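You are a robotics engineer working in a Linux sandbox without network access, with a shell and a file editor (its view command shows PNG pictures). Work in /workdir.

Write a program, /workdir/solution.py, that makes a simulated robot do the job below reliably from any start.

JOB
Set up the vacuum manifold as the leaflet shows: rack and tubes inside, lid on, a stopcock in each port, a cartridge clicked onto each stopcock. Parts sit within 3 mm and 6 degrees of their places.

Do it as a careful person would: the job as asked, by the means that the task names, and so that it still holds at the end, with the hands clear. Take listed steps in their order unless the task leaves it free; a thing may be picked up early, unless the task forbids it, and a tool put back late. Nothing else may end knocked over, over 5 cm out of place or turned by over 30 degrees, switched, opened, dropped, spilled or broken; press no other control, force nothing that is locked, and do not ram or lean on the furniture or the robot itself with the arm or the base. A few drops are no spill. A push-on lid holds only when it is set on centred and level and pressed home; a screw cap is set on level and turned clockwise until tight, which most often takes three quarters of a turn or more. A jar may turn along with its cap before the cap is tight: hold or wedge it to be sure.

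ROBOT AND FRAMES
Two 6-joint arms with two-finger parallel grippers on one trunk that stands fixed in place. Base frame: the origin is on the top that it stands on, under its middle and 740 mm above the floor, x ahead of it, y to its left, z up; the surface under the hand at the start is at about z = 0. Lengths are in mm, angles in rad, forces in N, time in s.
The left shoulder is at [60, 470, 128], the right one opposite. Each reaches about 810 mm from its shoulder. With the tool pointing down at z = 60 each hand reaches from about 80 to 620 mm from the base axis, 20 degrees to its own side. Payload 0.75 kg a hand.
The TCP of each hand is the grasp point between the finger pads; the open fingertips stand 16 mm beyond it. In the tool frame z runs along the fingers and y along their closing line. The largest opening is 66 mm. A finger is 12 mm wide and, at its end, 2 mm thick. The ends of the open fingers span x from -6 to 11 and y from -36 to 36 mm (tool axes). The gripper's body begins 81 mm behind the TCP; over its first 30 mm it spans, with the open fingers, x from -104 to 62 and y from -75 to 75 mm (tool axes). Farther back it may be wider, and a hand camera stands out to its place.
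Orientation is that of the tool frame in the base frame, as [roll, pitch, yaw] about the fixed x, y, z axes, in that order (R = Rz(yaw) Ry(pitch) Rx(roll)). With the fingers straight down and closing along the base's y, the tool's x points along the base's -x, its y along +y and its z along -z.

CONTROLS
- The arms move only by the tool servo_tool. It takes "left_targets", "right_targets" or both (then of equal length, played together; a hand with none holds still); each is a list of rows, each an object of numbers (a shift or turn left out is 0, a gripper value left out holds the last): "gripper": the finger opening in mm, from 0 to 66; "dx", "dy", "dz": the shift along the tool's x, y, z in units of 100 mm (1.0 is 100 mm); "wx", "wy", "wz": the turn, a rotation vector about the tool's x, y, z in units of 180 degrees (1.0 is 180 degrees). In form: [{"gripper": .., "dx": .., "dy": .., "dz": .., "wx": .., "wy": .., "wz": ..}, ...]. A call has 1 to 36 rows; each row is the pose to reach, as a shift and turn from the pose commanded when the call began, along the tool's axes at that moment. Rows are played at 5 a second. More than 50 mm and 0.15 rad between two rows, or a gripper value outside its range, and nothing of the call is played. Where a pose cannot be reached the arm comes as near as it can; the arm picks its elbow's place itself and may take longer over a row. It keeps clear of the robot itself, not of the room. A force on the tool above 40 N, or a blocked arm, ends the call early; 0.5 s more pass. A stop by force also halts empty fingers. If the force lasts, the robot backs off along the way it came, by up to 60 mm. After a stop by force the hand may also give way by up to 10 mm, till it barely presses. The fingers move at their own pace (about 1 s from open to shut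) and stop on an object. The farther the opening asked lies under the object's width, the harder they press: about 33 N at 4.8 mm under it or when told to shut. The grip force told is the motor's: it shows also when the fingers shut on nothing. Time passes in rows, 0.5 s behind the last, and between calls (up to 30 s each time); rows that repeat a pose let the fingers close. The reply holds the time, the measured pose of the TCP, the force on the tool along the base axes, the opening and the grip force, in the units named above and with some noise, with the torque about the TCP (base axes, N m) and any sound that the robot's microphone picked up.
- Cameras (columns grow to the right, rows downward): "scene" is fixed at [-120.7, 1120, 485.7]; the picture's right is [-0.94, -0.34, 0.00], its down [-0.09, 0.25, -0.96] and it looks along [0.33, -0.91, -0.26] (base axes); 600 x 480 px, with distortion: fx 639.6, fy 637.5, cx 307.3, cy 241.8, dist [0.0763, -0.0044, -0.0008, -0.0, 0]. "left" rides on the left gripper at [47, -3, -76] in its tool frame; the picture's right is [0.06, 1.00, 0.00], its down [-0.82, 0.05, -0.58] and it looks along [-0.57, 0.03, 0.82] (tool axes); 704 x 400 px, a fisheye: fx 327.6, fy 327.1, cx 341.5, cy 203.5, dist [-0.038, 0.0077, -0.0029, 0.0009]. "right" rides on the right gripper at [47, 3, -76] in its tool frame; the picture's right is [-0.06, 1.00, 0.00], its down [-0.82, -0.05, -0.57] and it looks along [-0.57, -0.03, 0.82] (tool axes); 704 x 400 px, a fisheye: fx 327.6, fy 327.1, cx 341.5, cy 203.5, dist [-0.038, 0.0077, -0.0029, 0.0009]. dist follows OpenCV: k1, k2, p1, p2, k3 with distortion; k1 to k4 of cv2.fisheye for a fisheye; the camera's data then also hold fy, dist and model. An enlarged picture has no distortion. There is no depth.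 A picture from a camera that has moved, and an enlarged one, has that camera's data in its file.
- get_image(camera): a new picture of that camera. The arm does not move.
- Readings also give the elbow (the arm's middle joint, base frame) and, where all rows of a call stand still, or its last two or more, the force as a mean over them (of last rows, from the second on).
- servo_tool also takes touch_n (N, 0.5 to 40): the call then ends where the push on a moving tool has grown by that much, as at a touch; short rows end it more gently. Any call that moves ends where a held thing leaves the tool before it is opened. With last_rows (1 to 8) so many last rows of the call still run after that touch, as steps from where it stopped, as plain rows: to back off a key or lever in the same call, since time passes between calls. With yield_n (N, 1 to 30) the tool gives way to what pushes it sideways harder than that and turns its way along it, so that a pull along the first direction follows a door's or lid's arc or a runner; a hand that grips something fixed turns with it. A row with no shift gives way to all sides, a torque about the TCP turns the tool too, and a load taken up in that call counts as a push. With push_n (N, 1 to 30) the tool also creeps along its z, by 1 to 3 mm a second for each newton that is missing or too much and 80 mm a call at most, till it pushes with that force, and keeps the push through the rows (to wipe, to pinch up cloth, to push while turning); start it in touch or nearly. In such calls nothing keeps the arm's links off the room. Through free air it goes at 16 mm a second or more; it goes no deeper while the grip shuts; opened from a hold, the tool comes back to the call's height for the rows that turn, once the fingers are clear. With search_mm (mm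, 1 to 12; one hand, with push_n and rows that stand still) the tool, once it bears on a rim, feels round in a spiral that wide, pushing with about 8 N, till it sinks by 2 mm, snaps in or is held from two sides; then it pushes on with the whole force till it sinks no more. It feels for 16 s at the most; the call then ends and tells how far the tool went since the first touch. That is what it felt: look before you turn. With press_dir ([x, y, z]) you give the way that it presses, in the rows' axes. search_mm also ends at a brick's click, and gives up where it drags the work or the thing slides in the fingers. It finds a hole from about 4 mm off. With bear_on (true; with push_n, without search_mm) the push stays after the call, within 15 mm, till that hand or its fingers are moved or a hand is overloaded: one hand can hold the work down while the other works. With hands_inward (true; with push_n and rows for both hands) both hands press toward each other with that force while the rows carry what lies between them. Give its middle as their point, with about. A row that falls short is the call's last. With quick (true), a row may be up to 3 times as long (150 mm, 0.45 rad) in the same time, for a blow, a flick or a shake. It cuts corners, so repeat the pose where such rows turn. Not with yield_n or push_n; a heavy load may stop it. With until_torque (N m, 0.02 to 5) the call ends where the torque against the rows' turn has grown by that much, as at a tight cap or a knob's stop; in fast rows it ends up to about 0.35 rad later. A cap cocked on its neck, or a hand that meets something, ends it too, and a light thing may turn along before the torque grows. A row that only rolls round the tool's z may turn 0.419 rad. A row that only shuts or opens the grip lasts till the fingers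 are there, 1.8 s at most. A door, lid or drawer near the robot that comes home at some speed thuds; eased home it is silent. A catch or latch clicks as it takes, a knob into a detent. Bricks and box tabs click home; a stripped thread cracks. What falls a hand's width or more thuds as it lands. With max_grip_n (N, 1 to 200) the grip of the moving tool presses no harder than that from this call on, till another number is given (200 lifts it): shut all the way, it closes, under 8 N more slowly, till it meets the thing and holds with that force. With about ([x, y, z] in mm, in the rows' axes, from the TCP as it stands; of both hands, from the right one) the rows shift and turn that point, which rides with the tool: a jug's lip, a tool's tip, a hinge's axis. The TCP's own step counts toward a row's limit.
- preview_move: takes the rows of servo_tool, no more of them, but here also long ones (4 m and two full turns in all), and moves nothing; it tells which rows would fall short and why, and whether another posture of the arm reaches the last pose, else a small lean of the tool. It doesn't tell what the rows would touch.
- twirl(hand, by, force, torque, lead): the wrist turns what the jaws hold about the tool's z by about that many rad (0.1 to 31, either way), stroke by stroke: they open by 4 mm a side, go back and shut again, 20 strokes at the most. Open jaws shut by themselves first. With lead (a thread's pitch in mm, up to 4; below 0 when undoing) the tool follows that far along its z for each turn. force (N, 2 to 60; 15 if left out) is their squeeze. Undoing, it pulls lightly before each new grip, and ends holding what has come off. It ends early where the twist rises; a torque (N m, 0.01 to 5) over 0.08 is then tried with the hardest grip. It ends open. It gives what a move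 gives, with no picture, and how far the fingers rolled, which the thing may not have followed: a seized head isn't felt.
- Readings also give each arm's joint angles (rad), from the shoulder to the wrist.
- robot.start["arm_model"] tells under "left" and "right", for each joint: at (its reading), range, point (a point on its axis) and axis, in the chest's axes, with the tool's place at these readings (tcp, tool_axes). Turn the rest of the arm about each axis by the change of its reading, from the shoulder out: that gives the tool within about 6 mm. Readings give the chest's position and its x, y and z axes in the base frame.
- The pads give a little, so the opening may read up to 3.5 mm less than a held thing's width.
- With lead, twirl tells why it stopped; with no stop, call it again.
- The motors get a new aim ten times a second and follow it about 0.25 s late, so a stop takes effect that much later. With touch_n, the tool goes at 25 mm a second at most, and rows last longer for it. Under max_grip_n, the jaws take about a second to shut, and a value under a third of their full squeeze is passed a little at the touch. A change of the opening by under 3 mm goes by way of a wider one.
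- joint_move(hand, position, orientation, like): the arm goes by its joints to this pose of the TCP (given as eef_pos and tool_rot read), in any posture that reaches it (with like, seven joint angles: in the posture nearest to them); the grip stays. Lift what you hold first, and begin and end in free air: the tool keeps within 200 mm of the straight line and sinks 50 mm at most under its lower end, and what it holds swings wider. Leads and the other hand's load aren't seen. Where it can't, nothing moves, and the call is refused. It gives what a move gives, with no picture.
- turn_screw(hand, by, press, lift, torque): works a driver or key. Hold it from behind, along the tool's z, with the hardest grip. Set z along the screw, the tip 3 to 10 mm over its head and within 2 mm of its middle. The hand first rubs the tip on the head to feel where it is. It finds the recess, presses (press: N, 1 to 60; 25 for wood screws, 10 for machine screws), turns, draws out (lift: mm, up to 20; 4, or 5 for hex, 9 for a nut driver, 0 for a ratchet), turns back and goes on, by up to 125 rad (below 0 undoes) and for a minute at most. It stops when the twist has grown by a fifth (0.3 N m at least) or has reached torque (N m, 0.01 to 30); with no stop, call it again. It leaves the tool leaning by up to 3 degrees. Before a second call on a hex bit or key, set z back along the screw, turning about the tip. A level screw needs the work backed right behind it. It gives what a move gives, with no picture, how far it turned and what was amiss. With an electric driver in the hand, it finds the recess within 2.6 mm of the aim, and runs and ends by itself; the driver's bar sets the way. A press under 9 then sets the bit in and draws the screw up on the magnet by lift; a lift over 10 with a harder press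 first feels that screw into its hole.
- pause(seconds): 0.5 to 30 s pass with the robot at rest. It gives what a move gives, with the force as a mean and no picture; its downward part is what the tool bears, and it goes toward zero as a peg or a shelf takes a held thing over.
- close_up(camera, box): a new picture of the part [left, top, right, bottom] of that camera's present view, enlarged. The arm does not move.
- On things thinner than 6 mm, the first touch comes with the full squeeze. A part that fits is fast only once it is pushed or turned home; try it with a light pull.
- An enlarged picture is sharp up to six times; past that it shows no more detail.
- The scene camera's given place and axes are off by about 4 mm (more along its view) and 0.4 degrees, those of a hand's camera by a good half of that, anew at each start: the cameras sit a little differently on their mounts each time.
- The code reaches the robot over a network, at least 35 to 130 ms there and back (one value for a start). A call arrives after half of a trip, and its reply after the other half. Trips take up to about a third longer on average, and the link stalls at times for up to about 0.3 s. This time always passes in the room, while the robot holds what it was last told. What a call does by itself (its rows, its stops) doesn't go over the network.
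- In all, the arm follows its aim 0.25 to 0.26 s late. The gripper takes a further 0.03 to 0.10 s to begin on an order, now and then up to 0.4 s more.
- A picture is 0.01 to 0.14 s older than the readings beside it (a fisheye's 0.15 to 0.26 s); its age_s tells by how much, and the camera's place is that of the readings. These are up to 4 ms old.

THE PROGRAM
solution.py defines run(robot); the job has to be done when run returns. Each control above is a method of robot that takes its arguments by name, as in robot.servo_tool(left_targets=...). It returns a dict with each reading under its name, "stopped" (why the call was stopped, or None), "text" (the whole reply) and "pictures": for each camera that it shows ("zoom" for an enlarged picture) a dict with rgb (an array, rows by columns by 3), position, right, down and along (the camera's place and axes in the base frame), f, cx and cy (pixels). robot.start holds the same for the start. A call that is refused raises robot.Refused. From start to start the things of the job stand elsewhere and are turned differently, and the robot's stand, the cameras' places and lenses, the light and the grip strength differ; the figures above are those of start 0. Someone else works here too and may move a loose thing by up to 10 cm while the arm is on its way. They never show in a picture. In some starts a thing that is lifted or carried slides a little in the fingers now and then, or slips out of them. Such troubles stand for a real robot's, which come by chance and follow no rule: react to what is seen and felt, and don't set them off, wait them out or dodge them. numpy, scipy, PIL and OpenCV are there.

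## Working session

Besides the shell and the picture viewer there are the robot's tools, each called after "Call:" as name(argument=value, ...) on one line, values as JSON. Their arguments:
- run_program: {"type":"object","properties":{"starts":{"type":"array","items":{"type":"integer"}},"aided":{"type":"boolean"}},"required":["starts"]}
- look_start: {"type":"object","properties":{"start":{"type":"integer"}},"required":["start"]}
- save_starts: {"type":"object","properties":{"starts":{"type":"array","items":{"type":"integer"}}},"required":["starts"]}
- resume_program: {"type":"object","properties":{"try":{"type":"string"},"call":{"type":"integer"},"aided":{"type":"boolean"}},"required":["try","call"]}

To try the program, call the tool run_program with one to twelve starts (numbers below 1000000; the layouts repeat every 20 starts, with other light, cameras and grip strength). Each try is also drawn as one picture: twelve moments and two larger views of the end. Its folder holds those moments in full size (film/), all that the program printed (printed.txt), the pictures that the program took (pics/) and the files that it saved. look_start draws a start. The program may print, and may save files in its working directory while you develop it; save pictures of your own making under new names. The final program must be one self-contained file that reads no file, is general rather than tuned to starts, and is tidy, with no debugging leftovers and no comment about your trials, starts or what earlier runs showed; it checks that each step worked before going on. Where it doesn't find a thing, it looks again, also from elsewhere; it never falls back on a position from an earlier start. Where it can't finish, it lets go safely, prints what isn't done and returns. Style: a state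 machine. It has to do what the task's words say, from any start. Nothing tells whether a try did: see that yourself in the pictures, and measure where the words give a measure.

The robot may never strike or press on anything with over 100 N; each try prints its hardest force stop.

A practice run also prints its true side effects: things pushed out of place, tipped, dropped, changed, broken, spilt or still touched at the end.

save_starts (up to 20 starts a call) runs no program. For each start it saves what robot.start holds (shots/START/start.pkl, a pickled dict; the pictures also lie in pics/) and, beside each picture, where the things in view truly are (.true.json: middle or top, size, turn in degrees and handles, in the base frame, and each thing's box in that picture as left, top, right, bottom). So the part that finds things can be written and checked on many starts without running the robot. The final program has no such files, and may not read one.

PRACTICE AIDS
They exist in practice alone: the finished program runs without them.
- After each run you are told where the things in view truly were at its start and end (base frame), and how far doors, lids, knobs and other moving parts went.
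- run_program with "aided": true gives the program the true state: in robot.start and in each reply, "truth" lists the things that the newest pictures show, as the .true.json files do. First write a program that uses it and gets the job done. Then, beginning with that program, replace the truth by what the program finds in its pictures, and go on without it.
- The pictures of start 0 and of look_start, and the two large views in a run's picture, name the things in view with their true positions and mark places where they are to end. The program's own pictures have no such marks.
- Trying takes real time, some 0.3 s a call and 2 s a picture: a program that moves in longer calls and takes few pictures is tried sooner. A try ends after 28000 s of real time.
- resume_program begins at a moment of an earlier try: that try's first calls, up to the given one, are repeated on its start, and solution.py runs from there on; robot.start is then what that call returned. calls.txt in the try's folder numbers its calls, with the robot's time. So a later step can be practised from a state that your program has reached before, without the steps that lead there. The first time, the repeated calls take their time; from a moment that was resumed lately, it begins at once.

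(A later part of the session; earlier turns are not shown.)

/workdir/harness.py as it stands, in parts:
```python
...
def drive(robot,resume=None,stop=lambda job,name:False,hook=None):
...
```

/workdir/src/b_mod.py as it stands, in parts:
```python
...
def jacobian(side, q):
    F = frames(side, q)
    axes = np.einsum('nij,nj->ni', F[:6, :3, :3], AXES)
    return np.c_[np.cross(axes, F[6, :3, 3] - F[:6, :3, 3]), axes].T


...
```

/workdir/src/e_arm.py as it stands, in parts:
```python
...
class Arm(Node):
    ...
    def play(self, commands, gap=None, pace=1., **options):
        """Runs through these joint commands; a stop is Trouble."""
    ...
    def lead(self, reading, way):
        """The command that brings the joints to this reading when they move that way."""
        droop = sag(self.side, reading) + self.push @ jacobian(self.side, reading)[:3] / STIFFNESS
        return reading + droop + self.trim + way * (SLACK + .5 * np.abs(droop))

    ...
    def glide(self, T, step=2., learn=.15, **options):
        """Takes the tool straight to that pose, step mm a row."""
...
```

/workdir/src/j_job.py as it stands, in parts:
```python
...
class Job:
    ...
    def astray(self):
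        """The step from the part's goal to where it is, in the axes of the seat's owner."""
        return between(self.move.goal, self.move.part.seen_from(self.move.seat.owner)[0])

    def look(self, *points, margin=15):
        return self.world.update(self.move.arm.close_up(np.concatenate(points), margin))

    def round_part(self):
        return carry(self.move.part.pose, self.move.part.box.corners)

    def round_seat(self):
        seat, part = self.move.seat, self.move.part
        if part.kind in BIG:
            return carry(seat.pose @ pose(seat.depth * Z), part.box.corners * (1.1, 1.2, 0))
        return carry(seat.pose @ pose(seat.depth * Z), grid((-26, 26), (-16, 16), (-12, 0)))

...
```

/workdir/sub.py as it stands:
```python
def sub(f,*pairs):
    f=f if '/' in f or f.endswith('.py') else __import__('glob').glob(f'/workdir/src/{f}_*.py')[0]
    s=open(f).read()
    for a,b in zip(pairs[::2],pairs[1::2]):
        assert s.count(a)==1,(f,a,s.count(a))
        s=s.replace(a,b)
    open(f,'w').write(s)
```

```bash
cd /workdir && cat src/j_job.py; cat harness.py dv.py sub.py see.py t7.py solution.py
```

```text
# ---------------------------------------------------------------- the job

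WEIGHTS = {'rack': 1.2, 'lid': 2.}
PRESSES = {'rack': 2, 'tube': 2, 'lid': 10, 'stopcock': 12, 'cartridge': 15}


class Job:
    """The state machine: each state is a method that returns the next one."""

    def __init__(self, robot):
        self.hands = Hands(robot)
        self.world, self.arms = self.hands.world, self.hands.arms
        self.move, self.places, self.count = None, {}, Counter()

    def seats(self, kind, table=SEATS):
        """The free seats for that kind, or its free stations."""
        owner_kind, spots, depth = table.get(kind, (None, (), 0))
        free = []
        for owner in self.world.all(owner_kind):
            if owner_kind not in SEATS or (owner.seat and owner.seat.final):
                seats = self.places.setdefault((owner, kind), [Seat(owner, pose(at), depth, table is SEATS) for at in spots])
                free += [seat for seat in seats if all(part.seat is not seat for part in self.world.things)]
        return free

    def tries(self, what, most):
        """Counts a try, and tells whether it is still allowed."""
        self.count[what] += 1
        return self.count[what] <= most

    def aim(self, height, aside=0):
        """The tool's pose that holds the part that high over its seat."""
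        return self.move.seat.owner.pose @ pose((0, aside, height)) @ self.move.goal @ inverse(self.move.part.local)

    def astray(self):
        """The step from the part's goal to where it is, in the axes of the seat's owner."""
        return between(self.move.goal, self.move.part.seen_from(self.move.seat.owner)[0])

    def look(self, *points, margin=15):
        return self.world.update(self.move.arm.close_up(np.concatenate(points), margin))

    def round_part(self):
        return carry(self.move.part.pose, self.move.part.box.corners)

    def round_seat(self):
        seat, part = self.move.seat, self.move.part
        if part.kind in BIG:
            return carry(seat.pose @ pose(seat.depth * Z), part.box.corners * (1.1, 1.2, 0))
        return carry(seat.pose @ pose(seat.depth * Z), grid((-26, 26), (-16, 16), (-12, 0)))

    # ------------------------------------------------------------ finding the things

    def begin(self):
        for arm in self.arms:
            arm.wake()
            self.hands.park(arm)
        return self.survey

    def survey(self):
        missing = [kind for kind in BIG if not self.world.the(kind)]
        if not missing and self.hands.unseen.sum() < 55:
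            self.world.clutter = 110
            return self.search
        if not self.tries('survey', 40):
            raise Trouble(f'not found: {missing}')
        self.hands.survey()
        return self.survey

    def search(self):
        def visits(hint):
            return sum(norm(hint.at - at) < 40 for at in self.hands.examined)

        hints = [hint for hint in self.world.hints if visits(hint) < 3]
        if not hints:
            return self.choose
        self.hands.examine(min(hints, key=lambda hint: 1000 * visits(hint) + norm(hint.at - self.arms[1].pose[:3, 3])))
        return self.search

    # ------------------------------------------------------------ one part

    def choose(self):
        kind = next((kind for kind in SEATS if self.seats(kind)), None)
        if kind is None:
            return self.finish
        loose = [part for part in self.world.all(kind) if not (part.seat and part.seat.final)]
        for spare in (10, 5):
            for part in loose:
                moves = [plan(arm, part, part.pose, sorted(self.seats(kind), key=lambda seat: -norm(seat.pose[:3, 3] - SHOULDERS[arm.side])), spare)
                         for arm in self.arms]
                self.move = min(filter(None, moves), key=lambda move: move.cost, default=None)
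                if self.move:
                    return self.approach
        raise Trouble(f'no way to move a {kind}')

    def approach(self):
        arm, part = self.move.arm, self.move.part
        before = part.pose
        self.hands.go(arm, joints(arm.side, before @ self.move.grip @ pose(-BACK * Z)))
        if clearance(arm, arm.q[None], OPEN)[0, 0] > 5:
            arm.grip(OPEN)
        if part not in self.look(self.round_part(), margin=40):
            raise Trouble(f'the {part.kind} is not where it was')
        arm.grip(self.move.opening)
        return self.close_in

    def close_in(self):
        arm, part = self.move.arm, self.move.part
        arm.glide(part.pose @ self.move.grip @ pose(-25 * Z), 6)
        self.look(self.round_part(), margin=30)
        return self.grasp

    def grasp(self):
        arm, part = self.move.arm, self.move.part
        arm.glide(part.pose @ self.move.grip, 2.5)
        arm.grip(0)
        if not -4.5 < arm.gap - self.move.width < 2:
            raise Trouble(f'the fingers missed the {part.kind}')
        arm.held = part
        part.attach(arm, loosely(part.kind, inverse(self.move.grip), 1, 100 / part.box.size))
        return self.lift

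    def lift(self):
        arm, part = self.move.arm, self.move.part
        arm.push = WEIGHTS.get(part.kind, 0) * Z
        arm.glide(pose(lift_of(part) * Z) @ arm.pose, 3)
        part.seat = None
        self.look(self.round_part())
        return self.carry

    def carry(self):
        arm, part = self.move.arm, self.move.part
        self.move = replan(self.move, [self.move.seat] + self.seats(part.kind)) or self.move
        height = self.move.seat.depth + HOVER
        for aside in (100, -100) if part.kind == 'lid' else ():
            q = joints(arm.side, self.aim(height + 15, aside))
            if within(q) and route(arm, q, arm.gap):
                self.hands.go(arm, q)
                self.look(self.round_seat())
        self.hands.go(arm, joints(arm.side, self.aim(height)))
        self.look(self.round_part(), self.round_seat())
        return self.align

    def align(self):
        arm, seat = self.move.arm, self.move.seat
        arm.glide(self.aim(seat.depth + 9), 2.5)
        self.look(self.round_part(), self.round_seat(), margin=5)
        arm.glide(self.aim(seat.depth + 4), 1.5)
        return self.insert

    def insert(self):
        arm, seat = self.move.arm, self.move.seat
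        arm.glide(self.aim(seat.depth - 4), 1.2, 0)
        if self.astray()[2] > seat.depth - 1.8:
            raise Trouble('it bears on the rim')
        return self.sink

    def sink(self):
        self.move.arm.glide(self.aim(0), 3, 0)
        return self.press

    def press(self):
        arm, part = self.move.arm, self.move.part
        arm.push = 0 * Z
        arm.press(-PRESSES[part.kind] * Z)
        return self.release

    def release(self):
        arm, part, seat = self.move.arm, self.move.part, self.move.seat
        arm.grip(self.move.width + 6)
        arm.held = None
        part.attach(seat.owner, loosely(part.kind, self.move.goal, 1, 60 / part.box.size))
        arm.glide(arm.pose @ pose(-45 * Z), 4)
        return self.check

    def check(self):
        part, seat = self.move.part, self.move.seat
        self.look(self.round_part(), self.round_seat())
        part.seat = seat
        if part.kind in BIG and part.local[0, 0] < 0:
            part.local = part.local @ turned(Z, np.pi)
        return self.choose

    def finish(self):
        for arm in self.arms:
            self.hands.park(arm)
from dv import *
import dv,traceback
class Spy:
    verbose=False
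    def __init__(s,robot,log,n=0): s.r=robot;s.start=robot.start;s.n=n;s.log=log;s.t=0;s.last=robot.start
    def __getattr__(s,k):
        f=getattr(s.r,k)
        if not callable(f) or k=='Refused': return f
        def call(**kw):
            r=f(**kw);s.n+=1;s.t=r.get('time_s',s.t);s.last=r
            if r.get('stopped'): s.log('    STOP '+str(r['stopped'])[:150])
            if k=='servo_tool':
                side='left' if 'left_targets' in kw else 'right';s.log(f"      {s.n} {len(kw[side+'_targets'])}r f{r1(r[side+'_contact_force'])} z{r[side+'_eef_pos'][2]}") if s.verbose else None
            if 'ound' in r['text'] or 'click' in r['text']: s.log('    TEXT '+' | '.join(l for l in r['text'].splitlines() if 'ound' in l or 'click' in l)[:200])
            for key in r:
                if 'sound' in key and r[key]: s.log(f'    SOUND {r[key]}')
            if k=='close_up' and 'truth' in r: pickle.dump(r['truth'],open(f'st/t{Recorder.me.n:03d}.pkl','wb'))
            return r
        return call
_track=World.track
def track(self,pic,th,*a,**k):
    self.lastfit=None;r=_track(self,pic,th,*a,**k);f=self.lastfit;self.lastfit=None
    if r is not None and hasattr(Recorder,'me'): Recorder.me.notes.append(f"{th.kind[:5] if ' ' not in th.kind else th.kind[0]+'T'}{'*'*isinstance(th.parent,Arm)}{'+' if r else '-'}{f.matched*10:.0f}"+('' if r else f'(c{f.colour:.1f}l{f.least:.1f}s{f.surprise:.0f})'))
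    return r
_locate=World.locate
def locate(self,*a,**k): self.lastfit=_locate(self,*a,**k);return self.lastfit
World.track=track;World.locate=locate
def r1(v): return '('+' '.join(f'{x:.1f}' for x in v)+')'
def drive(robot,resume=None,stop=lambda job,name:False,hook=None):
    out=open('log.txt','w',buffering=1);log=lambda s:print(s,file=out);spy=Spy(robot,log)
    if resume: job,name,spy.n=restore(resume,spy);state=getattr(job,name)
    if resume:
        for t in job.world.nodes:
            if isinstance(t,Thing): t.solids,t.box=SHAPES[t.kind],bounds(t.kind)
            pass
        for (o,k),ss in job.places.items():
            tb=SEATS if ss[0].final else STATIONS
            for s_,at in zip(ss,tb[k][1]): s_.local,s_.depth=pose(at),tb[k][2]
    if not resume: job=Job(spy);state=job.begin
    rec=Recorder(job);rec.notes=[];job.log=None
    if hook: state=hook(job,spy,log) or state
    while state:
        name=state.__name__;rec.save(f'c{spy.n:04d}',(job,name,spy.n));n0,p0=spy.n,rec.n;rec.notes.clear()
        if stop(job,name): break
        try: state=job.step(state) if hasattr(job,'step') else state()
        except Trouble as e: log(f'TROUBLE {e}');print('TROUBLE',name,e);state=None
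        except Exception: log(traceback.format_exc());print(traceback.format_exc()[-600:]);state=None
        m=job.move;o=f'c{n0} p{p0} {spy.t:.0f}s {name} '
        if m and name=='choose': o+=f'== {m.part.kind} at {r1(m.part.middle)} {m.arm.side} cost {m.cost:.1f} tilt {np.arccos(-m.grip[2,2])/DEG:.0f} seat {r1(m.seat.local[:3,3])}{"" if m.seat.final else " RELAY"} '
        if m and name in('approach','close_in','grasp','lift'): 
            d=between(inverse(m.grip),m.part.seen_from(m.arm)[0]);o+=f'{r1(d[:3])}{r1(d[3:]/DEG)} gap {m.arm.gap:.1f} '
        if m and name in('carry','align','insert','sink','press','release','check'): d=job.astray();o+=f'{r1(d[:3])}{r1(d[3:]/DEG)} '
        log(o+' '.join(rec.notes))
    rec.save('end',job)
    print('calls',spy.n,'pics',rec.n,'cpu',round(time.process_time()),{k:sum(bool(p.seat and p.seat.final) for p in job.world.all(k)) for k in SEATS})
    return job,spy
import json,pickle,glob,sys,time
for _f in sorted(glob.glob('/workdir/src/[a-y]_*.py')): exec(compile(open(_f).read(),_f,'exec'))
from mont import mont
import lib
np.set_printoptions(precision=2,suppress=True,linewidth=200)
def load(f):
    p=json.load(open(f[:-4]+'.json'));p['rgb']=cv2.imread(f)[...,::-1].copy();return p
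def edger(solids,pic,px=5):
    return lambda M: outline(solids,inverse(M)[:3,3],max(px*norm(M[:3,3])/pic.f,.3))
def overlay(rgb,pic,items,k=1.,crop=False,gamma=1):
    img=(255*(rgb[...,::-1]/255.)**gamma).astype(np.uint8);img=cv2.resize(img,None,fx=k,fy=k,interpolation=cv2.INTER_CUBIC if k>1 else cv2.INTER_AREA);al=[]
    for it in items:
        solids,M=it[:2];col=it[2] if len(it)>2 else (0,255,0)
        P=outline(solids,inverse(M)[:3,3],max(5*norm(M[:3,3])/pic.f/k,.2))[0];u=pic.pixels(carry(M,P));u=(u[pic.shows(u)]+.5)*k-.5;al.append(u)
        for p in u: cv2.circle(img,(int(p[0]*16),int(p[1]*16)),10,col,-1,cv2.LINE_AA,4)
    if crop and len(np.concatenate(al)):
        u=np.concatenate(al);a=np.maximum(u.min(0)-25,0).astype(int);b=(u.max(0)+25).astype(int);img=img[a[1]:b[1],a[0]:b[0]]
    return img
def shape(make,p0,views,iters=4,prior=.05,verbose=False):
    "views: dicts pic,M,S,(M0),(args); joint refinement of shape parameters"
    from scipy.spatial import cKDTree
    p=np.array(p0,float)
    for it in range(iters):
        A=np.eye(len(p))*prior;b=prior*(np.array(p0)-p)
        for v in views:
            pic=v['pic'];mk=lambda p:make(*p,**v.get('args',{}));sol=mk(p);M0=v.get('M0',v['M'])
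            F=Fit(pic,edger(sol,pic),v['M'],M0,v['S'],(6,3,2))
            if not F.count: continue
            M=v['M']=F.M;v['fit']=F;eye=inverse(M)[:3,3]
            P,T,S,C=edger(sol,pic)(M);Q=carry(M,P);at=pic.pixels(Q);k=pic.shows(at);P,T,S,C,Q,at=P[k],T[k],S[k],C[k],Q[k],at[k]
            al=unit(pic.pixels(carry(M,P+.1*T))-at);n=al[:,::-1]*[-1,1];n*=np.sign(((pic.pixels(carry(M,P+.1*S))-at)*n).sum(1))[:,None]
            off,st=Fit.peaks(pic,at,al,n,C,8);sg=3 if it<iters-2 else 1.5;w=st/(1+(off/sg)**2)**2;j=w.argmax(1);r=np.arange(len(P));w=w[r,j];e=off[r,j]
            sl=np.c_[n,-(n*Q[:,:2]).sum(1)/Q[:,2]]*pic.f/Q[:,2:];J=np.c_[sl,np.cross(Q-M[:3,3],sl)];Js=[]
            def cloud(sol):
                E=[x for s in sol for x in s.edges(eye,.25)];return np.concatenate([x[0] for x in E]),np.concatenate([x[1] for x in E])
            for i in range(len(p)):
                pp=p.copy();pp[i]+=.1;Pc,Tc=cloud(mk(pp));jj=cKDTree(Pc).query(P)[1];d=Pc[jj]-P;d-=(d*Tc[jj]).sum(1)[:,None]*Tc[jj];d[norm(d)>.4]=0;d[norm(d)<.006]=0
                Js.append(((d@M[:3,:3].T)*sl).sum(1)/.1)
            Js=np.array(Js).T;W=w*.15;Si=np.linalg.inv(v['S']);Hi=np.linalg.inv((J.T*W)@J+Si);B=(Js.T*W)@J
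            A+=(Js.T*W)@Js-B@Hi@B.T;b+=(Js.T*W)@e-B@Hi@((J.T*W)@e-Si@between(M0,M))
        p+=np.linalg.solve(A,b)
        if verbose: print(p)
    return p,np.sqrt(np.diag(np.linalg.inv(A)))
class Fake:
    def __init__(s,st): s.start=pickle.load(open(f'/workdir/shots/{st%20}/start.pkl','rb'))
COL={'tank':(0,255,0),'rack':(0,255,255),'lid':(0,0,255),'tube tray':(255,0,255),'parts tray':(255,255,0),'tube':(0,128,255),'stopcock':(255,0,0),'cartridge':(0,0,255),'leaflet':(0,200,0),'fingertips':(0,255,0)}
def draw(rgb,pic,w,k=1.,gamma=.8,only=None):
    img=(255*(rgb[...,::-1]/255.)**gamma).astype(np.uint8);img=cv2.resize(img,None,fx=k,fy=k,interpolation=cv2.INTER_CUBIC if k>1 else cv2.INTER_AREA)
    for t in w.things:
        M=t.seen_from(pic.arm.lens)[0]
        if M[2,3]<20 or (only and t.kind not in only) or w.share(pic,t.kind,M,t)==0: continue
        P=w.edges(pic,t.kind,t)(M)[0];u=pic.pixels(carry(M,P));u=(u[pic.shows(u)]+.5)*k-.5
        for p in u[::1 if k>.8 else 2]: cv2.circle(img,(int(p[0]*16),int(p[1]*16)),10,COL[t.kind],-1,cv2.LINE_AA,4)
    return img
import copyreg,os
class Recorder:
    "dev only: saves the world before each picture is used, so that the vision can be replayed offline"
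    def __init__(s,h,root=None):
        s.n=0;os.makedirs('st',exist_ok=True);s.root=root or h
        Recorder.me=s
    def save(s,name,obj):
        class P(pickle.Pickler):
            def persistent_id(self,o): return 'robot' if hasattr(o,'servo_tool') else None
        with open(f'st/{name}.pkl','wb') as f: P(f).dump(obj)
def restore(f,robot=None):
    class U(pickle.Unpickler):
        def persistent_load(self,i): return robot
    return U(open(f,'rb')).load()
_develop=Arm.develop
def _dev(self,data):
    r=getattr(Recorder,'me',None)
    if r: r.save(f'p{r.n:03d}',(r.root,self));r.n+=1
    return _develop(self,data)
Arm.develop=_dev
def shot(run,i):
    "the state just before picture i, and that picture"
    root,a=restore(f'/workdir/runs/{run}/st/p{i:03d}.pkl');p=load(sorted(glob.glob(f'/workdir/runs/{run}/pics/*zoom.png'))[i-len(glob.glob(f'/workdir/runs/{run}/st/p*.pkl'))])
    return root,a,p,a.develop(p)
def sub(f,*pairs):
    f=f if '/' in f or f.endswith('.py') else __import__('glob').glob(f'/workdir/src/{f}_*.py')[0]
    s=open(f).read()
    for a,b in zip(pairs[::2],pairs[1::2]):
        assert s.count(a)==1,(f,a,s.count(a))
        s=s.replace(a,b)
    open(f,'w').write(s)
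from harness import *
def see(run,ii,cols=3,k=.85,raw=False):
    fs=[]
    for i in ii:
        job,a,p,pic=shot(run,i);w=job.world
        if not raw: w.update(pic)
        f=f'/tmp/o{len(fs):02d}.png';cv2.imwrite(f,draw(p['rgb'],pic,w,k));fs.append(f)
    mont(fs,cols,'v/a.png',1,[str(i) for i in ii])
if __name__=='__main__':
    ii=[int(x) for x in sys.argv[2].split(',')];see(sys.argv[1],ii,min(len(ii),3 if len(ii)<7 else 4),.85 if len(ii)<7 else .64,len(sys.argv)>3)
from t5 import *
NMS={'vacuum tank':'tank','collection rack':'rack','manifold lid':'lid','collection tube':'tube','stopcock':'stopcock','extraction cartridge':'cartridge'}
def truth_world(s):
    h=Hands(Fake(s));w=h.world
    for t in things(s):
        k=NMS[t['name']];R=turned(Z,t['yaw']*DEG)@turned(Y,t['tilt']*DEG)
        w.add(k,None,pose(t['centre'])@R@pose(-bounds(k).corners.mean(0)*(k=='tank',k=='tank',1)),spread(1,.5))
    L=w.the('lid').pose;w.add('parts tray',None,pose((L[0,3]+105,L[1,3],0)),spread(1,1))
    for a in h.arms: a.reading=joints(a.side,pose((300,SHOULDERS[a.side][1],330))@pointing(0,0))
    return h
def desc(m):
    if not m: return 'NONE'
    return f"{m.arm.side[0]}{m.cost:.1f}t{np.arccos(-m.grip[2,2])/DEG*np.sign(-m.grip[2,0]):.0f}"
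if __name__=='__main__':
  for s in map(int,sys.argv[1:]):
    h=truth_world(s);w=h.world;t=time.time();o=f'{s}: '
    for kind,(own,ats,depth) in SEATS.items():
        seats=[Seat(x,at,depth,True) for x in w.all(own) if x.seat or own=='tank' for at in ats];o+=kind[:4]+' '
        for p in w.all(kind):
            ms=[plan(a,p,p.pose,sorted(seats,key=lambda s:-norm(place(s.owner.pose,s.at)-SHOULDERS[a.side])),10) for a in h.arms];ms=[m for m in ms if m]
            m=min(ms,key=lambda m:m.cost) if ms else None;o+=desc(m)+('L' if p.pose[2,2]<.9 else '')+' '
            seat=m.seat if m else seats[0];seats.remove(seat);p.parent,p.local,p.seat=seat.owner,pose(seat.at),seat
    print(o,round(time.time()-t,1))
import sys; sys.path.insert(0,'/workdir')
from harness import *
def hook(job,spy,log):
    for a in job.arms: a.trim*=0
    seats=Job.seats
    Job.seats=lambda s,kind,*a: [] if kind=='stopcock' and sum(bool(p.seat) for p in s.world.all(kind))>2 else seats(s,kind,*a)
    def insert(self):
        arm, seat = self.move.arm, self.move.seat
        arm.glide(self.aim(seat.depth - 5), 1.2, 0);log(f'   in {job.astray()[:3]} {arm.force}')
        arm.glide(self.aim(0), 1.2, 0);log(f'   in {job.astray()[:3]} {arm.force}')
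        c=arm.command;e=-Z@jacobian(arm.side,arm.reading)[:3]/STIFFNESS
        for F in (3,6,9,12,15,18,22,26,18,9,0):
            arm.play([c+F*e]*3);d=job.astray();log(f'   F{F} {d[:3]} {d[3:]/DEG} {arm.force} gap {arm.gap}')
        arm.play([arm.lead(arm.reading,0)]*2)
        self.look(self.round_part(), self.round_seat())
        return self.release
    Job.insert=insert
def run(robot):
    drive(robot,'/workdir/runs/022_start80/st/c0273.pkl',lambda j,n:sum(bool(p.seat) for p in j.world.all('cartridge'))>2,hook)
```

View /workdir/start0/pics/000_scene.png

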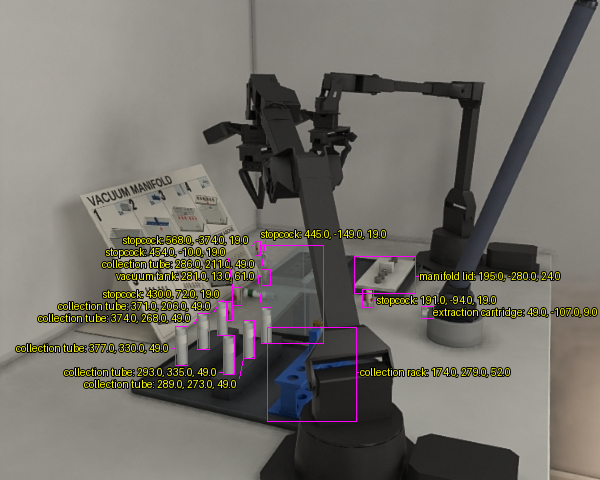

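```bash
cd /workdir && ls runs | tail -20; ls runs/029_start80; tail -40 runs/029_start80/calls.txt | cut -c1-260; cat runs/029_start80/log.txt | cut -c1-220 | head -120
```

```text
018_start41
018_start44
019_start61
019_start62
019_start63
019_start68
019_start70
019_start75
020_start80
020_start85
021_start82
021_start87
022_start80
023_start80
024_start80
025_start80
026_start80
027_start80
028_start80
029_start80
calls.txt
film
film.png
log.txt
pics
printed.txt
solution.py
st
369 914.5 s servo_tool
370 915.8 s servo_tool
371 916.8 s servo_tool
372 917.0 s close_up
373 920.1 s servo_tool
374 923.9 s servo_tool
375 924.0 s close_up
376 932.0 s servo_tool
377 933.6 s servo_tool
378 933.8 s close_up
379 937.0 s servo_tool
380 940.0 s servo_tool
381 940.1 s close_up
382 945.3 s servo_tool
383 946.7 s servo_tool
384 951.5 s servo_tool
385 951.6 s close_up
386 958.9 s servo_tool
387 959.0 s close_up
388 963.9 s servo_tool
389 964.0 s close_up
390 969.3 s servo_tool
391 972.9 s servo_tool
392 976.4 s servo_tool
393 977.7 s servo_tool
394 979.0 s servo_tool
395 980.2 s servo_tool
396 981.4 s servo_tool
397 982.7 s servo_tool
398 984.0 s servo_tool
399 985.2 s servo_tool
400 986.5 s servo_tool
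401 987.7 s servo_tool
402 989.0 s servo_tool
403 990.2 s servo_tool
404 991.3 s servo_tool
405 991.4 s close_up
406 995.4 s servo_tool
407 999.1 s servo_tool
408 999.3 s close_up
c273 p0 720s approach (-0.4 -1.1 69.2)(0.1 0.0 -0.1) gap 22.7 stopc+7
c278 p1 723s close_in (0.0 1.1 25.1)(0.3 0.1 -0.3) gap 22.7 stopc+7
c280 p2 728s grasp (1.5 1.1 0.3)(-0.2 0.2 -0.2) gap 10.5 
c282 p2 733s lift (1.5 1.1 0.3)(-0.2 0.2 -0.2) gap 10.5 stopc*-5(c0.8l0.1s1)
c284 p3 745s carry (-3.2 -3.4 36.4)(1.3 -0.6 0.5) stopc*-4(c0.8l0.1s1) lid+8 stopc+6
c287 p4 754s align (0.9 -1.5 15.5)(0.0 0.0 0.2) stopc*-3(c0.9l0.0s2) lid+7 stopc+6
   in [0.34 1.4  5.54] [ 1.4 -0.2 -0.5]
   in [0.2  1.37 0.95] [-0.2 -0.2 -1.6]
   F3 [0.29 1.27 1.05] [0.05 0.08 0.06] [ 0.7 -0.7 -1.3] gap 10.5
   F6 [0.27 1.5  0.17] [0.08 0.13 0.08] [2.  2.4 1.1] gap 10.5
   F9 [ 0.26  1.31 -0.64] [0.08 0.13 0.09] [1.1 4.1 8.8] gap 10.5
   F12 [ 0.25  1.2  -0.64] [ 0.06  0.16 -0.02] [-0.2  1.4 10. ] gap 10.5
   F15 [ 0.25  1.2  -0.64] [ 0.06  0.16 -0.02] [-0.3  2.4 15.5] gap 10.5
   F18 [ 0.46  1.09 -0.59] [ 0.04 -0.14 -0.08] [ 0.  -0.7 14.9] gap 10.5
   F22 [ 0.27  1.02 -0.67] [ 0.09 -0.05  0.05] [ 1.   3.2 21.7] gap 10.5
   F26 [ 0.24  0.86 -0.84] [0.17 0.11 0.09] [ 1.2  3.4 23.8] gap 10.5
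   F18 [ 0.25  0.96 -0.98] [-0.01  0.01 -0.05] [ 1.6  2.9 17. ] gap 10.5
   F9 [ 0.35  1.06 -0.98] [-0.01  0.01 -0.05] [-0.2 -1.2  4.4] gap 10.5
   F0 [ 0.28  1.19 -0.95] [ 0.04  0.11 -0.03] [ 0.2  1.4 -0.3] gap 10.5
c290 p5 776s insert (-0.2 1.5 -0.9)(-0.0 -0.1 0.0) stopc*-5(c0.8l0.1s1) lid+7 stopc+6
c305 p6 782s release (0.6 1.4 -0.6)(0.0 0.0 -0.0) 
c307 p6 782s check (0.2 -0.9 -0.1)(-0.8 -0.7 7.9) lid+8 stopc+7 stopc+6
c308 p7 782s choose == cartridge at (336.8 -420.7 5.0) right cost 9.6 tilt 78 seat (0.0 0.0 30.9) 
c308 p7 797s approach (-0.0 -2.1 70.8)(0.1 0.1 -0.6) gap 26.1 pT+7 cartr+9
c313 p8 800s close_in (0.9 -0.5 25.4)(-0.1 0.2 0.1) gap 26.1 pT+8 cartr+9
c315 p9 805s grasp (0.6 0.1 -0.1)(0.0 -0.0 0.2) gap 13.9 
c317 p9 810s lift (0.8 -0.0 -0.5)(0.0 -0.2 -0.2) gap 13.9 cartr*+8 pT+7
c319 p10 818s carry (-1.5 -3.8 29.8)(-0.5 -0.3 0.7) cartr*+8
c321 p11 826s align (-0.0 -0.8 11.4)(0.3 0.1 0.0) cartr*+8
   in [-0.26 -1.1   4.38] [ 0.  -0.5  0.8]
   in [-0.51 -0.88  4.17] [-1.3 -1.4  0.7]
   F3 [-0.49 -0.48  3.55] [-0.03  0.51  0.14] [-0.1 -0.1  3.7] gap 13.9
   F6 [-0.17 -0.6   3.01] [0.04 0.28 0.16] [-0.8  1.2  6.9] gap 13.9
   F9 [ 0.5  -0.07  0.37] [ 0.66 -0.12  0.06] [-1.3  0.6  5.8] gap 13.9
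   F12 [ 0.84 -0.44 -1.47] [ 0.47 -0.34  0.19] [ 1.5  3.  10.6] gap 13.9
   F15 [ 0.45 -0.56 -1.8 ] [ 0.5  -0.34  0.08] [ 1.3  3.5 14.8] gap 13.9
   F18 [ 0.37 -0.8  -1.59] [ 0.5  -0.39  0.28] [-2.4 -1.4 16.8] gap 13.9
   F22 [ 0.36 -0.67 -1.71] [ 0.47 -0.47  0.05] [ 1.5  3.5 20.6] gap 13.9
   F26 [ 0.43 -0.79 -1.83] [ 0.55 -0.55  0.07] [ 0.1  1.3 24.8] gap 13.9
   F18 [ 0.46 -0.67 -1.71] [ 0.61 -0.47  0.19] [-1.8 -1.1 16.4] gap 13.9
   F9 [ 0.45 -0.49 -1.7 ] [ 0.47 -0.56  0.15] [1.1 1.4 7.7] gap 13.9
   F0 [-0.48 -0.33 -0.62] [ 0.23 -0.24  0.08] [-1.  -0.8  0.1] gap 13.9
c324 p12 848s insert (-0.5 0.2 -1.0)(-0.0 -0.2 0.1) cartr*+8 stopc-4(c0.4l0.1s0)
c339 p13 854s release (-0.5 -0.2 -0.1)(0.2 -0.2 0.0) 
c341 p13 854s check (-0.7 -0.7 -1.8)(1.3 -0.2 -0.1) cartr+9 stopc+6
c342 p14 854s choose == cartridge at (522.3 -288.5 4.6) right cost 10.1 tilt 78 seat (0.0 0.0 30.9) 
c342 p14 864s approach (0.2 2.6 70.2)(-0.3 -0.1 -0.2) gap 25.4 pT+9 cartr+9
c346 p15 867s close_in (-1.1 -0.2 25.4)(0.3 0.1 -0.4) gap 25.4 cartr+9
c348 p16 872s grasp (-1.9 -0.5 -0.7)(0.2 -0.1 -0.3) gap 14.2 
c350 p16 877s lift (-1.4 -0.8 -0.0)(0.4 0.6 0.9) gap 14.2 cartr*+8 leafl+9 pT+7
c352 p17 884s carry (-1.9 -3.9 28.0)(-0.2 -0.2 0.4) cartr*+8 leafl-5(c0.5l0.4s1) lid+6 stopc+8
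c354 p18 895s align (-1.0 -1.4 9.3)(-0.1 -0.0 0.2) cartr*+8 leafl-5(c0.5l0.2s0) lid+6 cartr+7 stopc+7
   in [-0.07  0.64  4.03] [-0.2  0.3  2.4]
   in [-0.77  0.4   4.13] [0.  0.6 1.4]
   F3 [-0.77 -0.    3.82] [0.24 0.41 0.22] [1.6 1.2 4.5] gap 14.1
   F6 [-0.33  0.14  2.59] [0.15 0.29 0.12] [0.4 2.  6. ] gap 14.1
   F9 [ 1.04 -0.62 -1.65] [-0.54  0.22 -0.22] [ 0.3 -1.1  6.9] gap 14.1
   F12 [ 0.79 -0.58 -1.95] [-0.62  0.28 -0.25] [1.5 1.8 8.8] gap 14.1
   F15 [ 0.46 -0.09 -2.17] [-0.58  0.29 -0.05] [ 0.3  1.4 13.9] gap 14.1
   F18 [ 0.54  0.03 -2.27] [-0.55  0.18 -0.03] [ 2.1  1.2 16. ] gap 14.1
   F22 [ 0.59 -0.05 -2.27] [-0.53  0.13 -0.01] [ 1.6 -0.3 21.2] gap 14.1
   F26 [ 0.69 -0.42 -2.69] [-0.74  0.15 -0.1 ] [-0.1 -1.  23.9] gap 14.1
   F18 [ 0.81 -0.16 -2.69] [-0.67 -0.01 -0.05] [ 1.1  0.7 16.1] gap 14.1
   F9 [ 0.5   0.06 -2.47] [-0.65  0.25 -0.13] [0.7 0.5 7.1] gap 14.1
   F0 [ 1.24  0.64 -1.95] [-0.36 -0.15 -0.15] [ 0.  -1.  -0.9] gap 14.1
c357 p19 917s insert (-0.2 -0.4 -1.1)(0.3 -1.1 -1.1) cartr*+6 leafl-5(c0.5l0.3s0) lid+6 cartr+8 stopc+8
c372 p20 924s release (0.5 -0.3 -1.1)(0.3 -1.1 -1.2) 
c374 p20 924s check (0.0 -0.6 -1.3)(0.4 -1.3 -1.3) leafl-4(c0.4l0.3s0) lid+7 cartr+8 cartr+8 stopc+8
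c375 p21 924s choose == cartridge at (359.5 -196.6 11.7) right cost 4.0 tilt 55 seat (0.0 0.0 30.9) 
c375 p21 937s approach (0.6 -0.5 69.4)(-0.0 -1.6 -1.2) gap 26.1 pT+7 tank+7 cartr+9
c379 p22 940s close_in (-1.3 -0.1 24.1)(0.3 -0.5 -0.2) gap 26.1 pT+7 tank+7 cartr+9
c381 p23 947s grasp (-0.9 2.3 -0.0)(-0.3 -0.1 -0.3) gap 13.8 
c383 p23 952s lift (-1.3 1.7 0.3)(-0.8 -0.3 -1.0) gap 13.8 cartr*+6 pT+8
c385 p24 959s carry (-1.3 -2.4 28.6)(0.0 -0.1 -0.5) cartr*+6 leafl+6 tT+8 lid+7 cartr+10 stopc+6 stopc+9 stopc+6
c387 p25 969s align (-0.9 -0.3 10.6)(-0.0 0.1 -0.1) cartr*+7 leafl+7 tT+8 lid+8 cartr+9 stopc+7 stopc+8
   in [-0.59  0.22  3.33] [-0.2  0.3  3.2]
   in [0.4  0.37 2.7 ] [-0.6 -0.5  0.1]
   F3 [0.24 0.41 2.7 ] [ 0.31  0.25 -0.02] [-0.9 -1.2  2.6] gap 13.8
   F6 [-0.76  0.06  2.52] [0.12 0.52 0.12] [0.6 0.3 6.5] gap 13.8
   F9 [0.78 0.3  1.46] [ 0.07  0.12 -0.12] [ 0.2 -0.3  8.2] gap 13.8
   F12 [ 1.01  0.12 -2.25] [-0.21 -0.14 -0.35] [1.4 1.5 9.4] gap 13.8
   F15 [ 0.83  0.13 -2.44] [-0.19 -0.07 -0.26] [ 1.6  2.5 13.9] gap 13.8
   F18 [ 1.04  0.02 -2.44] [-0.29 -0.09 -0.18] [ 1.9  2.1 15.5] gap 13.8
   F22 [ 1.3  -0.11 -2.64] [-0.39 -0.04 -0.2 ] [ 1.2  1.6 19.7] gap 13.8
   F26 [ 1.06 -0.01 -2.63] [-0.27 -0.01 -0.09] [ 1.4  3.4 25.4] gap 13.8
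   F18 [ 1.36 -0.04 -2.63] [-0.42 -0.1  -0.1 ] [ 1.   0.9 16.7] gap 13.8
   F9 [ 1.66  0.2  -2.64] [-0.44 -0.01 -0.33] [1.3 2.4 7.9] gap 13.8
   F0 [ 1.89  0.52 -2.42] [-0.28 -0.24 -0.15] [ 0.6 -0.2 -0.7] gap 13.8
c390 p26 991s insert (1.0 1.1 -1.6)(-0.4 -0.5 0.3) cartr*+6 leafl+7 tT+9 lid+8 cartr+9 stopc+6 stopc+8
c405 p27 999s release (1.7 2.0 -0.8)(0.1 -0.4 0.3) 
c407 p27 999s check (0.3 -0.1 -2.3)(0.2 0.2 -0.3) leafl+6 tT+10 lid+8 cartr+9 cartr+8 stopc+6 stopc+6 stopc+8
```

```bash
cd /workdir && cat > solution.py <<'E'
import sys; sys.path.insert(0,'/workdir')
from harness import *
def hook(job,spy,log):
    def insert(self):
        arm, seat = self.move.arm, self.move.seat
        arm.glide(self.aim(seat.depth - 5), 1.2, 0);log(f'   in {job.astray()[:3]} {arm.force}')
        arm.glide(self.aim(0), 1.2, 0);log(f'   in {job.astray()[:3]} {arm.force}')
        log(spy.last['text']);log(str([k for k in spy.last]))
        c=arm.command;e=-Z@jacobian(arm.side,arm.reading)[:3]/STIFFNESS
        for F in (6,12,18,26,34,18,0):
            arm.play([c+F*e]*4);d=job.astray();log(f'   F{F} {d[:3]} {d[3:]/DEG} {arm.force} gap {arm.gap}')
            log(' | '.join(l for l in spy.last['text'].splitlines() if not l.startswith(('left','right','chest','time'))))
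        arm.play([arm.lead(arm.reading,0)]*2)
        c=arm.command
        for F in (-2,-4,-6,-8,0):
            arm.play([c+F*e]*4);d=job.astray();log(f'   F{F} {d[:3]} {d[3:]/DEG} {arm.force} gap {arm.gap}')
            log(' | '.join(l for l in spy.last['text'].splitlines() if not l.startswith(('left','right','chest','time'))))
            if F==-6: self.look(self.round_part(), self.round_seat())
        self.look(self.round_part(), self.round_seat())
        return None
    Job.insert=insert
    return job.insert
def run(robot):
    drive(robot,'/workdir/runs/029_start80/st/c0390.pkl',lambda j,n:False,hook)
E
```

```text
(no output)
```

Call:
resume_program(try="029_start80", call=390)

```text
start 80: the program ran to its end; ended at 997 s after 17 calls; force stops 0; side effects: spe cartridge1 is still touched; picture: runs/030_start80/film.png
truly, at the start (base frame, mm): vacuum tank middle [281.0, 13.0, 61.0], turned -87.0 degrees; collection rack middle [174.0, 279.0, 52.0], turned -93.0 degrees; collection tube middle [292.0, 335.0, 49.0], turned -93.0 degrees; collection tube middle [289.0, 273.0, 49.0], turned -93.0 degrees; collection tube middle [286.0, 211.0, 49.0], turned -93.0 degrees; collection tube middle [377.0, 330.0, 49.0], turned -93.0 degrees; collection tube middle [374.0, 268.0, 49.0], turned -93.0 degrees; collection tube middle [371.0, 207.0, 49.0], turned -93.0 degrees; manifold lid middle [195.0, -280.0, 24.0], turned -90.0 degrees; stopcock middle [430.0, 72.0, 19.0], turned -172.0 degrees; stopcock middle [405.0, -465.0, 19.0], turned -166.0 degrees; stopcock middle [454.0, -10.0, 19.0], turned 162.0 degrees; stopcock middle [568.0, -374.0, 19.0], turned -7.0 degrees; stopcock middle [191.0, -94.0, 19.0], turned 79.0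 degrees; stopcock middle [445.0, -149.0, 19.0], turned -94.0 degrees; extraction cartridge middle [49.0, -107.0, 9.0], turned -32.0 degrees
truly, at the end (base frame, mm): vacuum tank middle [281.0, 13.0, 61.0], turned -87.0 degrees; collection rack middle [291.0, 13.0, 63.0], turned -87.0 degrees; collection tube middle [286.0, 95.0, 64.0], turned -177.0 degrees; manifold lid middle [291.0, 14.0, 134.0], turned 93.0 degrees; stopcock middle [430.0, 72.0, 19.0], turned -172.0 degrees; stopcock middle [283.0, 95.0, 151.0], turned -88.0 degrees; stopcock middle [454.0, -10.0, 19.0], turned 162.0 degrees; stopcock middle [286.0, 36.0, 159.0], turned -83.0 degrees; stopcock middle [191.0, -94.0, 19.0], turned 79.0 degrees; stopcock middle [284.0, 66.0, 151.0], turned -90.0 degrees; extraction cartridge middle [49.0, -107.0, 9.0], turned -32.0 degrees; extraction cartridge middle [292.0, 37.0, 206.0], turned -38.0 degrees; extraction cartridge middle [287.0, 96.0, 198.0], turned 112.0 degrees; extraction cartridge middle [288.0, 66.0, 198.0], turned -75.0 degrees; extraction cartridge middle [56.0, -223.0, 9.0], turned 165.0 degrees; extraction cartridge middle [422.0, -67.0, 9.0], turned -84.0 degrees
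calls 407 pics 2 cpu 6 {'rack': 1, 'tube': 6, 'lid': 1, 'stopcock': 3, 'cartridge': 2}
```

```bash
cd /workdir && cat runs/030_start80/log.txt | cut -c1-400
```

```text
   in [-0.69  1.2   4.99] [0.3 1.3 3.4]
   in [-0.87  1.47  5.01] [0.8 0.8 2.3]
time_s: 975.4
left_eef_pos: [304.3, 465.1, 330.5]
left_tool_rot: [-3.124, 0.033, 3.068]
left_contact_force: [-0.1, -1.0, -0.7]
left_ft_torque: [0.02, -0.02, -0.04]
left_finger_gap: 21.5
left_grip_force: 0.1
left_joint angles: [0.003, -0.344, 0.0, 1.576, 0.021, 1.878, -0.065]
left_elbow: [15.6, 472.2, 432.1]
right_eef_pos: [296.3, 22.7, 222.3]
right_tool_rot: [3.051, -0.922, 0.728]
right_contact_force: [0.8, 0.8, 2.3]
right_ft_torque: [0.06, -0.07, 0.01]
right_finger_gap: 14.0
right_grip_force: 33.0
right_joint angles: [1.311, 0.213, 0.0, 1.58, -0.85, 0.75, -2.053]
right_elbow: [92.5, -354.6, 408.6]
right joints allow a turn about the tool's z of: [5.061, -0.873]
chest position: [0.0, -0.0, 128.1]
chest axes: [[1.0, 0.0, 0.0], [0.0, 1.0, 0.0], [0.0, 0.0, 1.0]]
['stopped', 'text', 'time_s', 'left_eef_pos', 'left_tool_rot', 'left_contact_force', 'left_ft_torque', 'left_finger_gap', 'left_grip_force', 'left_joint angles', 'left_elbow', 'right_eef_pos', 'right_tool_rot', 'right_contact_force', 'right_ft_torque', 'right_finger_gap', 'right_grip_force', 'right_joint angles', 'right_elbow', "right joints allow a turn about the tool's z of", 'chest position', '
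   F6 [-0.13  1.05  4.87] [ 0.55  0.22 -0.03] [-0.2  0.   8.4] gap 14.0

   F12 [-0.72  0.84  4.78] [0.51 0.49 0.05] [ 0.6  2.2 14.4] gap 14.0

   F18 [-0.51  0.52  4.67] [0.38 0.43 0.07] [ 0.7  0.8 19.2] gap 14.0

   F26 [-0.65  0.32  4.55] [ 0.28  0.71 -0.2 ] [ 1.8  2.8 28. ] gap 14.0

   F34 [ 1.6  -2.21 -4.88] [-0.86 -0.06 -0.37] [ 1.1  1.  30.1] gap 14.1
heard: snap
   F18 [ 2.18 -1.85 -4.88] [-0.88 -0.29 -0.38] [-0.2 -0.2 13.3] gap 14.0

   F0 [ 2.3  -0.66 -4.01] [-0.56 -0.24 -0.23] [ 0.2 -0.2 -0.8] gap 14.0

   F-2 [ 1.74 -0.45 -3.49] [-0.28 -0.32 -0.08] [-0.5  1.2 -0.2] gap 14.0

   F-4 [ 1.86 -0.54 -3.18] [-0.27 -0.48  0.06] [ 0.6 -0.4 -2. ] gap 14.0

   F-6 [1.1  0.41 0.66] [0.18 0.07 0.16] [-0.5  1.2 -1.4] gap 14.0

   F-8 [ 2.59 -2.06  4.94] [3.9  0.81 3.91] [ 0.6  0.5 -1.3] gap 14.0

   F0 [ 3.5  -3.49  3.54] [3.24 1.08 3.42] [0.1 0.8 0.1] gap 14.0

c390 p0 996s insert (3.9 -2.7 2.8)(2.1 2.5 3.3) cartr*-4(c0.0l0.1s0) leafl+7 tT+9 lid+7 cartr+9 stopc+8 stopc+8 cartr*-3(c0.0l0.1s0) leafl+7 tT+9 lid+8 cartr+9 stopc+8 stopc+8
```

```bash
cd /workdir && python - <<'E'
from sub import sub
sub('harness.py',"""            if 'ound' in r['text'] or 'click' in r['text']: s.log('    TEXT '+' | '.join(l for l in r['text'].splitlines() if 'ound' in l or 'click' in l)[:200])
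            for key in r:
                if 'sound' in key and r[key]: s.log(f'    SOUND {r[key]}')
""","""            odd=[l for l in r['text'].splitlines() if l.strip() and not l.startswith(('left','right','chest','time'))]
            if odd and k!='close_up': s.log(f'    TEXT {s.n} '+' | '.join(odd)[:200])
""")
E
cat > solution.py <<'E'
import sys; sys.path.insert(0,'/workdir')
from harness import *
def hook(job,spy,log):
    seats=Job.seats
    Job.seats=lambda s,kind,*a: [] if kind=='stopcock' and sum(bool(p.seat) for p in s.world.all(kind))>2 else seats(s,kind,*a)
    def insert(self):
        arm, seat = self.move.arm, self.move.seat
        arm.glide(self.aim(seat.depth - 5), 1.2, 0);log(f'   in {job.astray()[:3]} {arm.force}')
        arm.glide(self.aim(0), 1.2, 0);log(f'   in {job.astray()[:3]} {arm.force}')
        c=arm.command;e=-Z@jacobian(arm.side,arm.reading)[:3]/STIFFNESS
        for F in (3,6,9,12,15,18,22,26,30,34,18,0):
            arm.play([c+F*e]*3);d=job.astray();log(f'   F{F} {d[:3]} {d[3:]/DEG} {arm.force} gap {arm.gap}')
        arm.play([arm.lead(arm.reading,0)]*2)
        self.look(self.round_part(), self.round_seat())
        return self.release
    Job.insert=insert
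    return job.insert
def run(robot):
    drive(robot,'/workdir/runs/029_start80/st/c0290.pkl',lambda j,n:sum(bool(p.seat) for p in j.world.all('cartridge'))>1,hook)
E
```

```text
(no output)
```

Call:
resume_program(try="029_start80", call=290)

```text
start 80: the program ran to its end; ended at 927 s after 88 calls; force stops 0; side effects: none; picture: runs/031_start80/film.png
truly, at the start (base frame, mm): vacuum tank middle [281.0, 13.0, 61.0], turned -87.0 degrees; collection rack middle [174.0, 279.0, 52.0], turned -93.0 degrees; collection tube middle [292.0, 335.0, 49.0], turned -93.0 degrees; collection tube middle [289.0, 273.0, 49.0], turned -93.0 degrees; collection tube middle [286.0, 211.0, 49.0], turned -93.0 degrees; collection tube middle [377.0, 330.0, 49.0], turned -93.0 degrees; collection tube middle [374.0, 268.0, 49.0], turned -93.0 degrees; collection tube middle [371.0, 207.0, 49.0], turned -93.0 degrees; manifold lid middle [195.0, -280.0, 24.0], turned -90.0 degrees; stopcock middle [430.0, 72.0, 19.0], turned -172.0 degrees; stopcock middle [405.0, -465.0, 19.0], turned -166.0 degrees; stopcock middle [454.0, -10.0, 19.0], turned 162.0 degrees; stopcock middle [568.0, -374.0, 19.0], turned -7.0 degrees; stopcock middle [191.0, -94.0, 19.0], turned 79.0 degrees; stopcock middle [445.0, -149.0, 19.0], turned -94.0 degrees; extraction cartridge middle [49.0, -107.0, 9.0], turned -32.0 degrees
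truly, at the end (base frame, mm): vacuum tank middle [281.0, 13.0, 61.0], turned -87.0 degrees; collection rack middle [291.0, 13.0, 63.0], turned -87.0 degrees; collection tube middle [286.0, 95.0, 64.0], turned -177.0 degrees; collection tube middle [290.0, 36.0, 64.0], turned -177.0 degrees; manifold lid middle [291.0, 14.0, 134.0], turned 92.0 degrees; stopcock middle [430.0, 72.0, 19.0], turned -172.0 degrees; stopcock middle [284.0, 96.0, 151.0], turned -88.0 degrees; stopcock middle [454.0, -10.0, 19.0], turned 162.0 degrees; stopcock middle [287.0, 35.0, 151.0], turned -83.0 degrees; stopcock middle [191.0, -94.0, 19.0], turned 79.0 degrees; stopcock middle [285.0, 66.0, 151.0], turned -89.0 degrees; extraction cartridge middle [49.0, -107.0, 9.0], turned -32.0 degrees; extraction cartridge middle [357.0, -199.0, 13.0], turned 178.0 degrees; extraction cartridge middle [289.0, 95.0, 198.0], turned 112.0 degrees; extraction cartridge middle [288.0, 65.0, 198.0], turned -47.0 degrees; extraction cartridge middle [56.0, -223.0, 9.0], turned 165.0 degrees
calls 378 pics 16 cpu 25 {'rack': 1, 'tube': 6, 'lid': 1, 'stopcock': 3, 'cartridge': 2}
```

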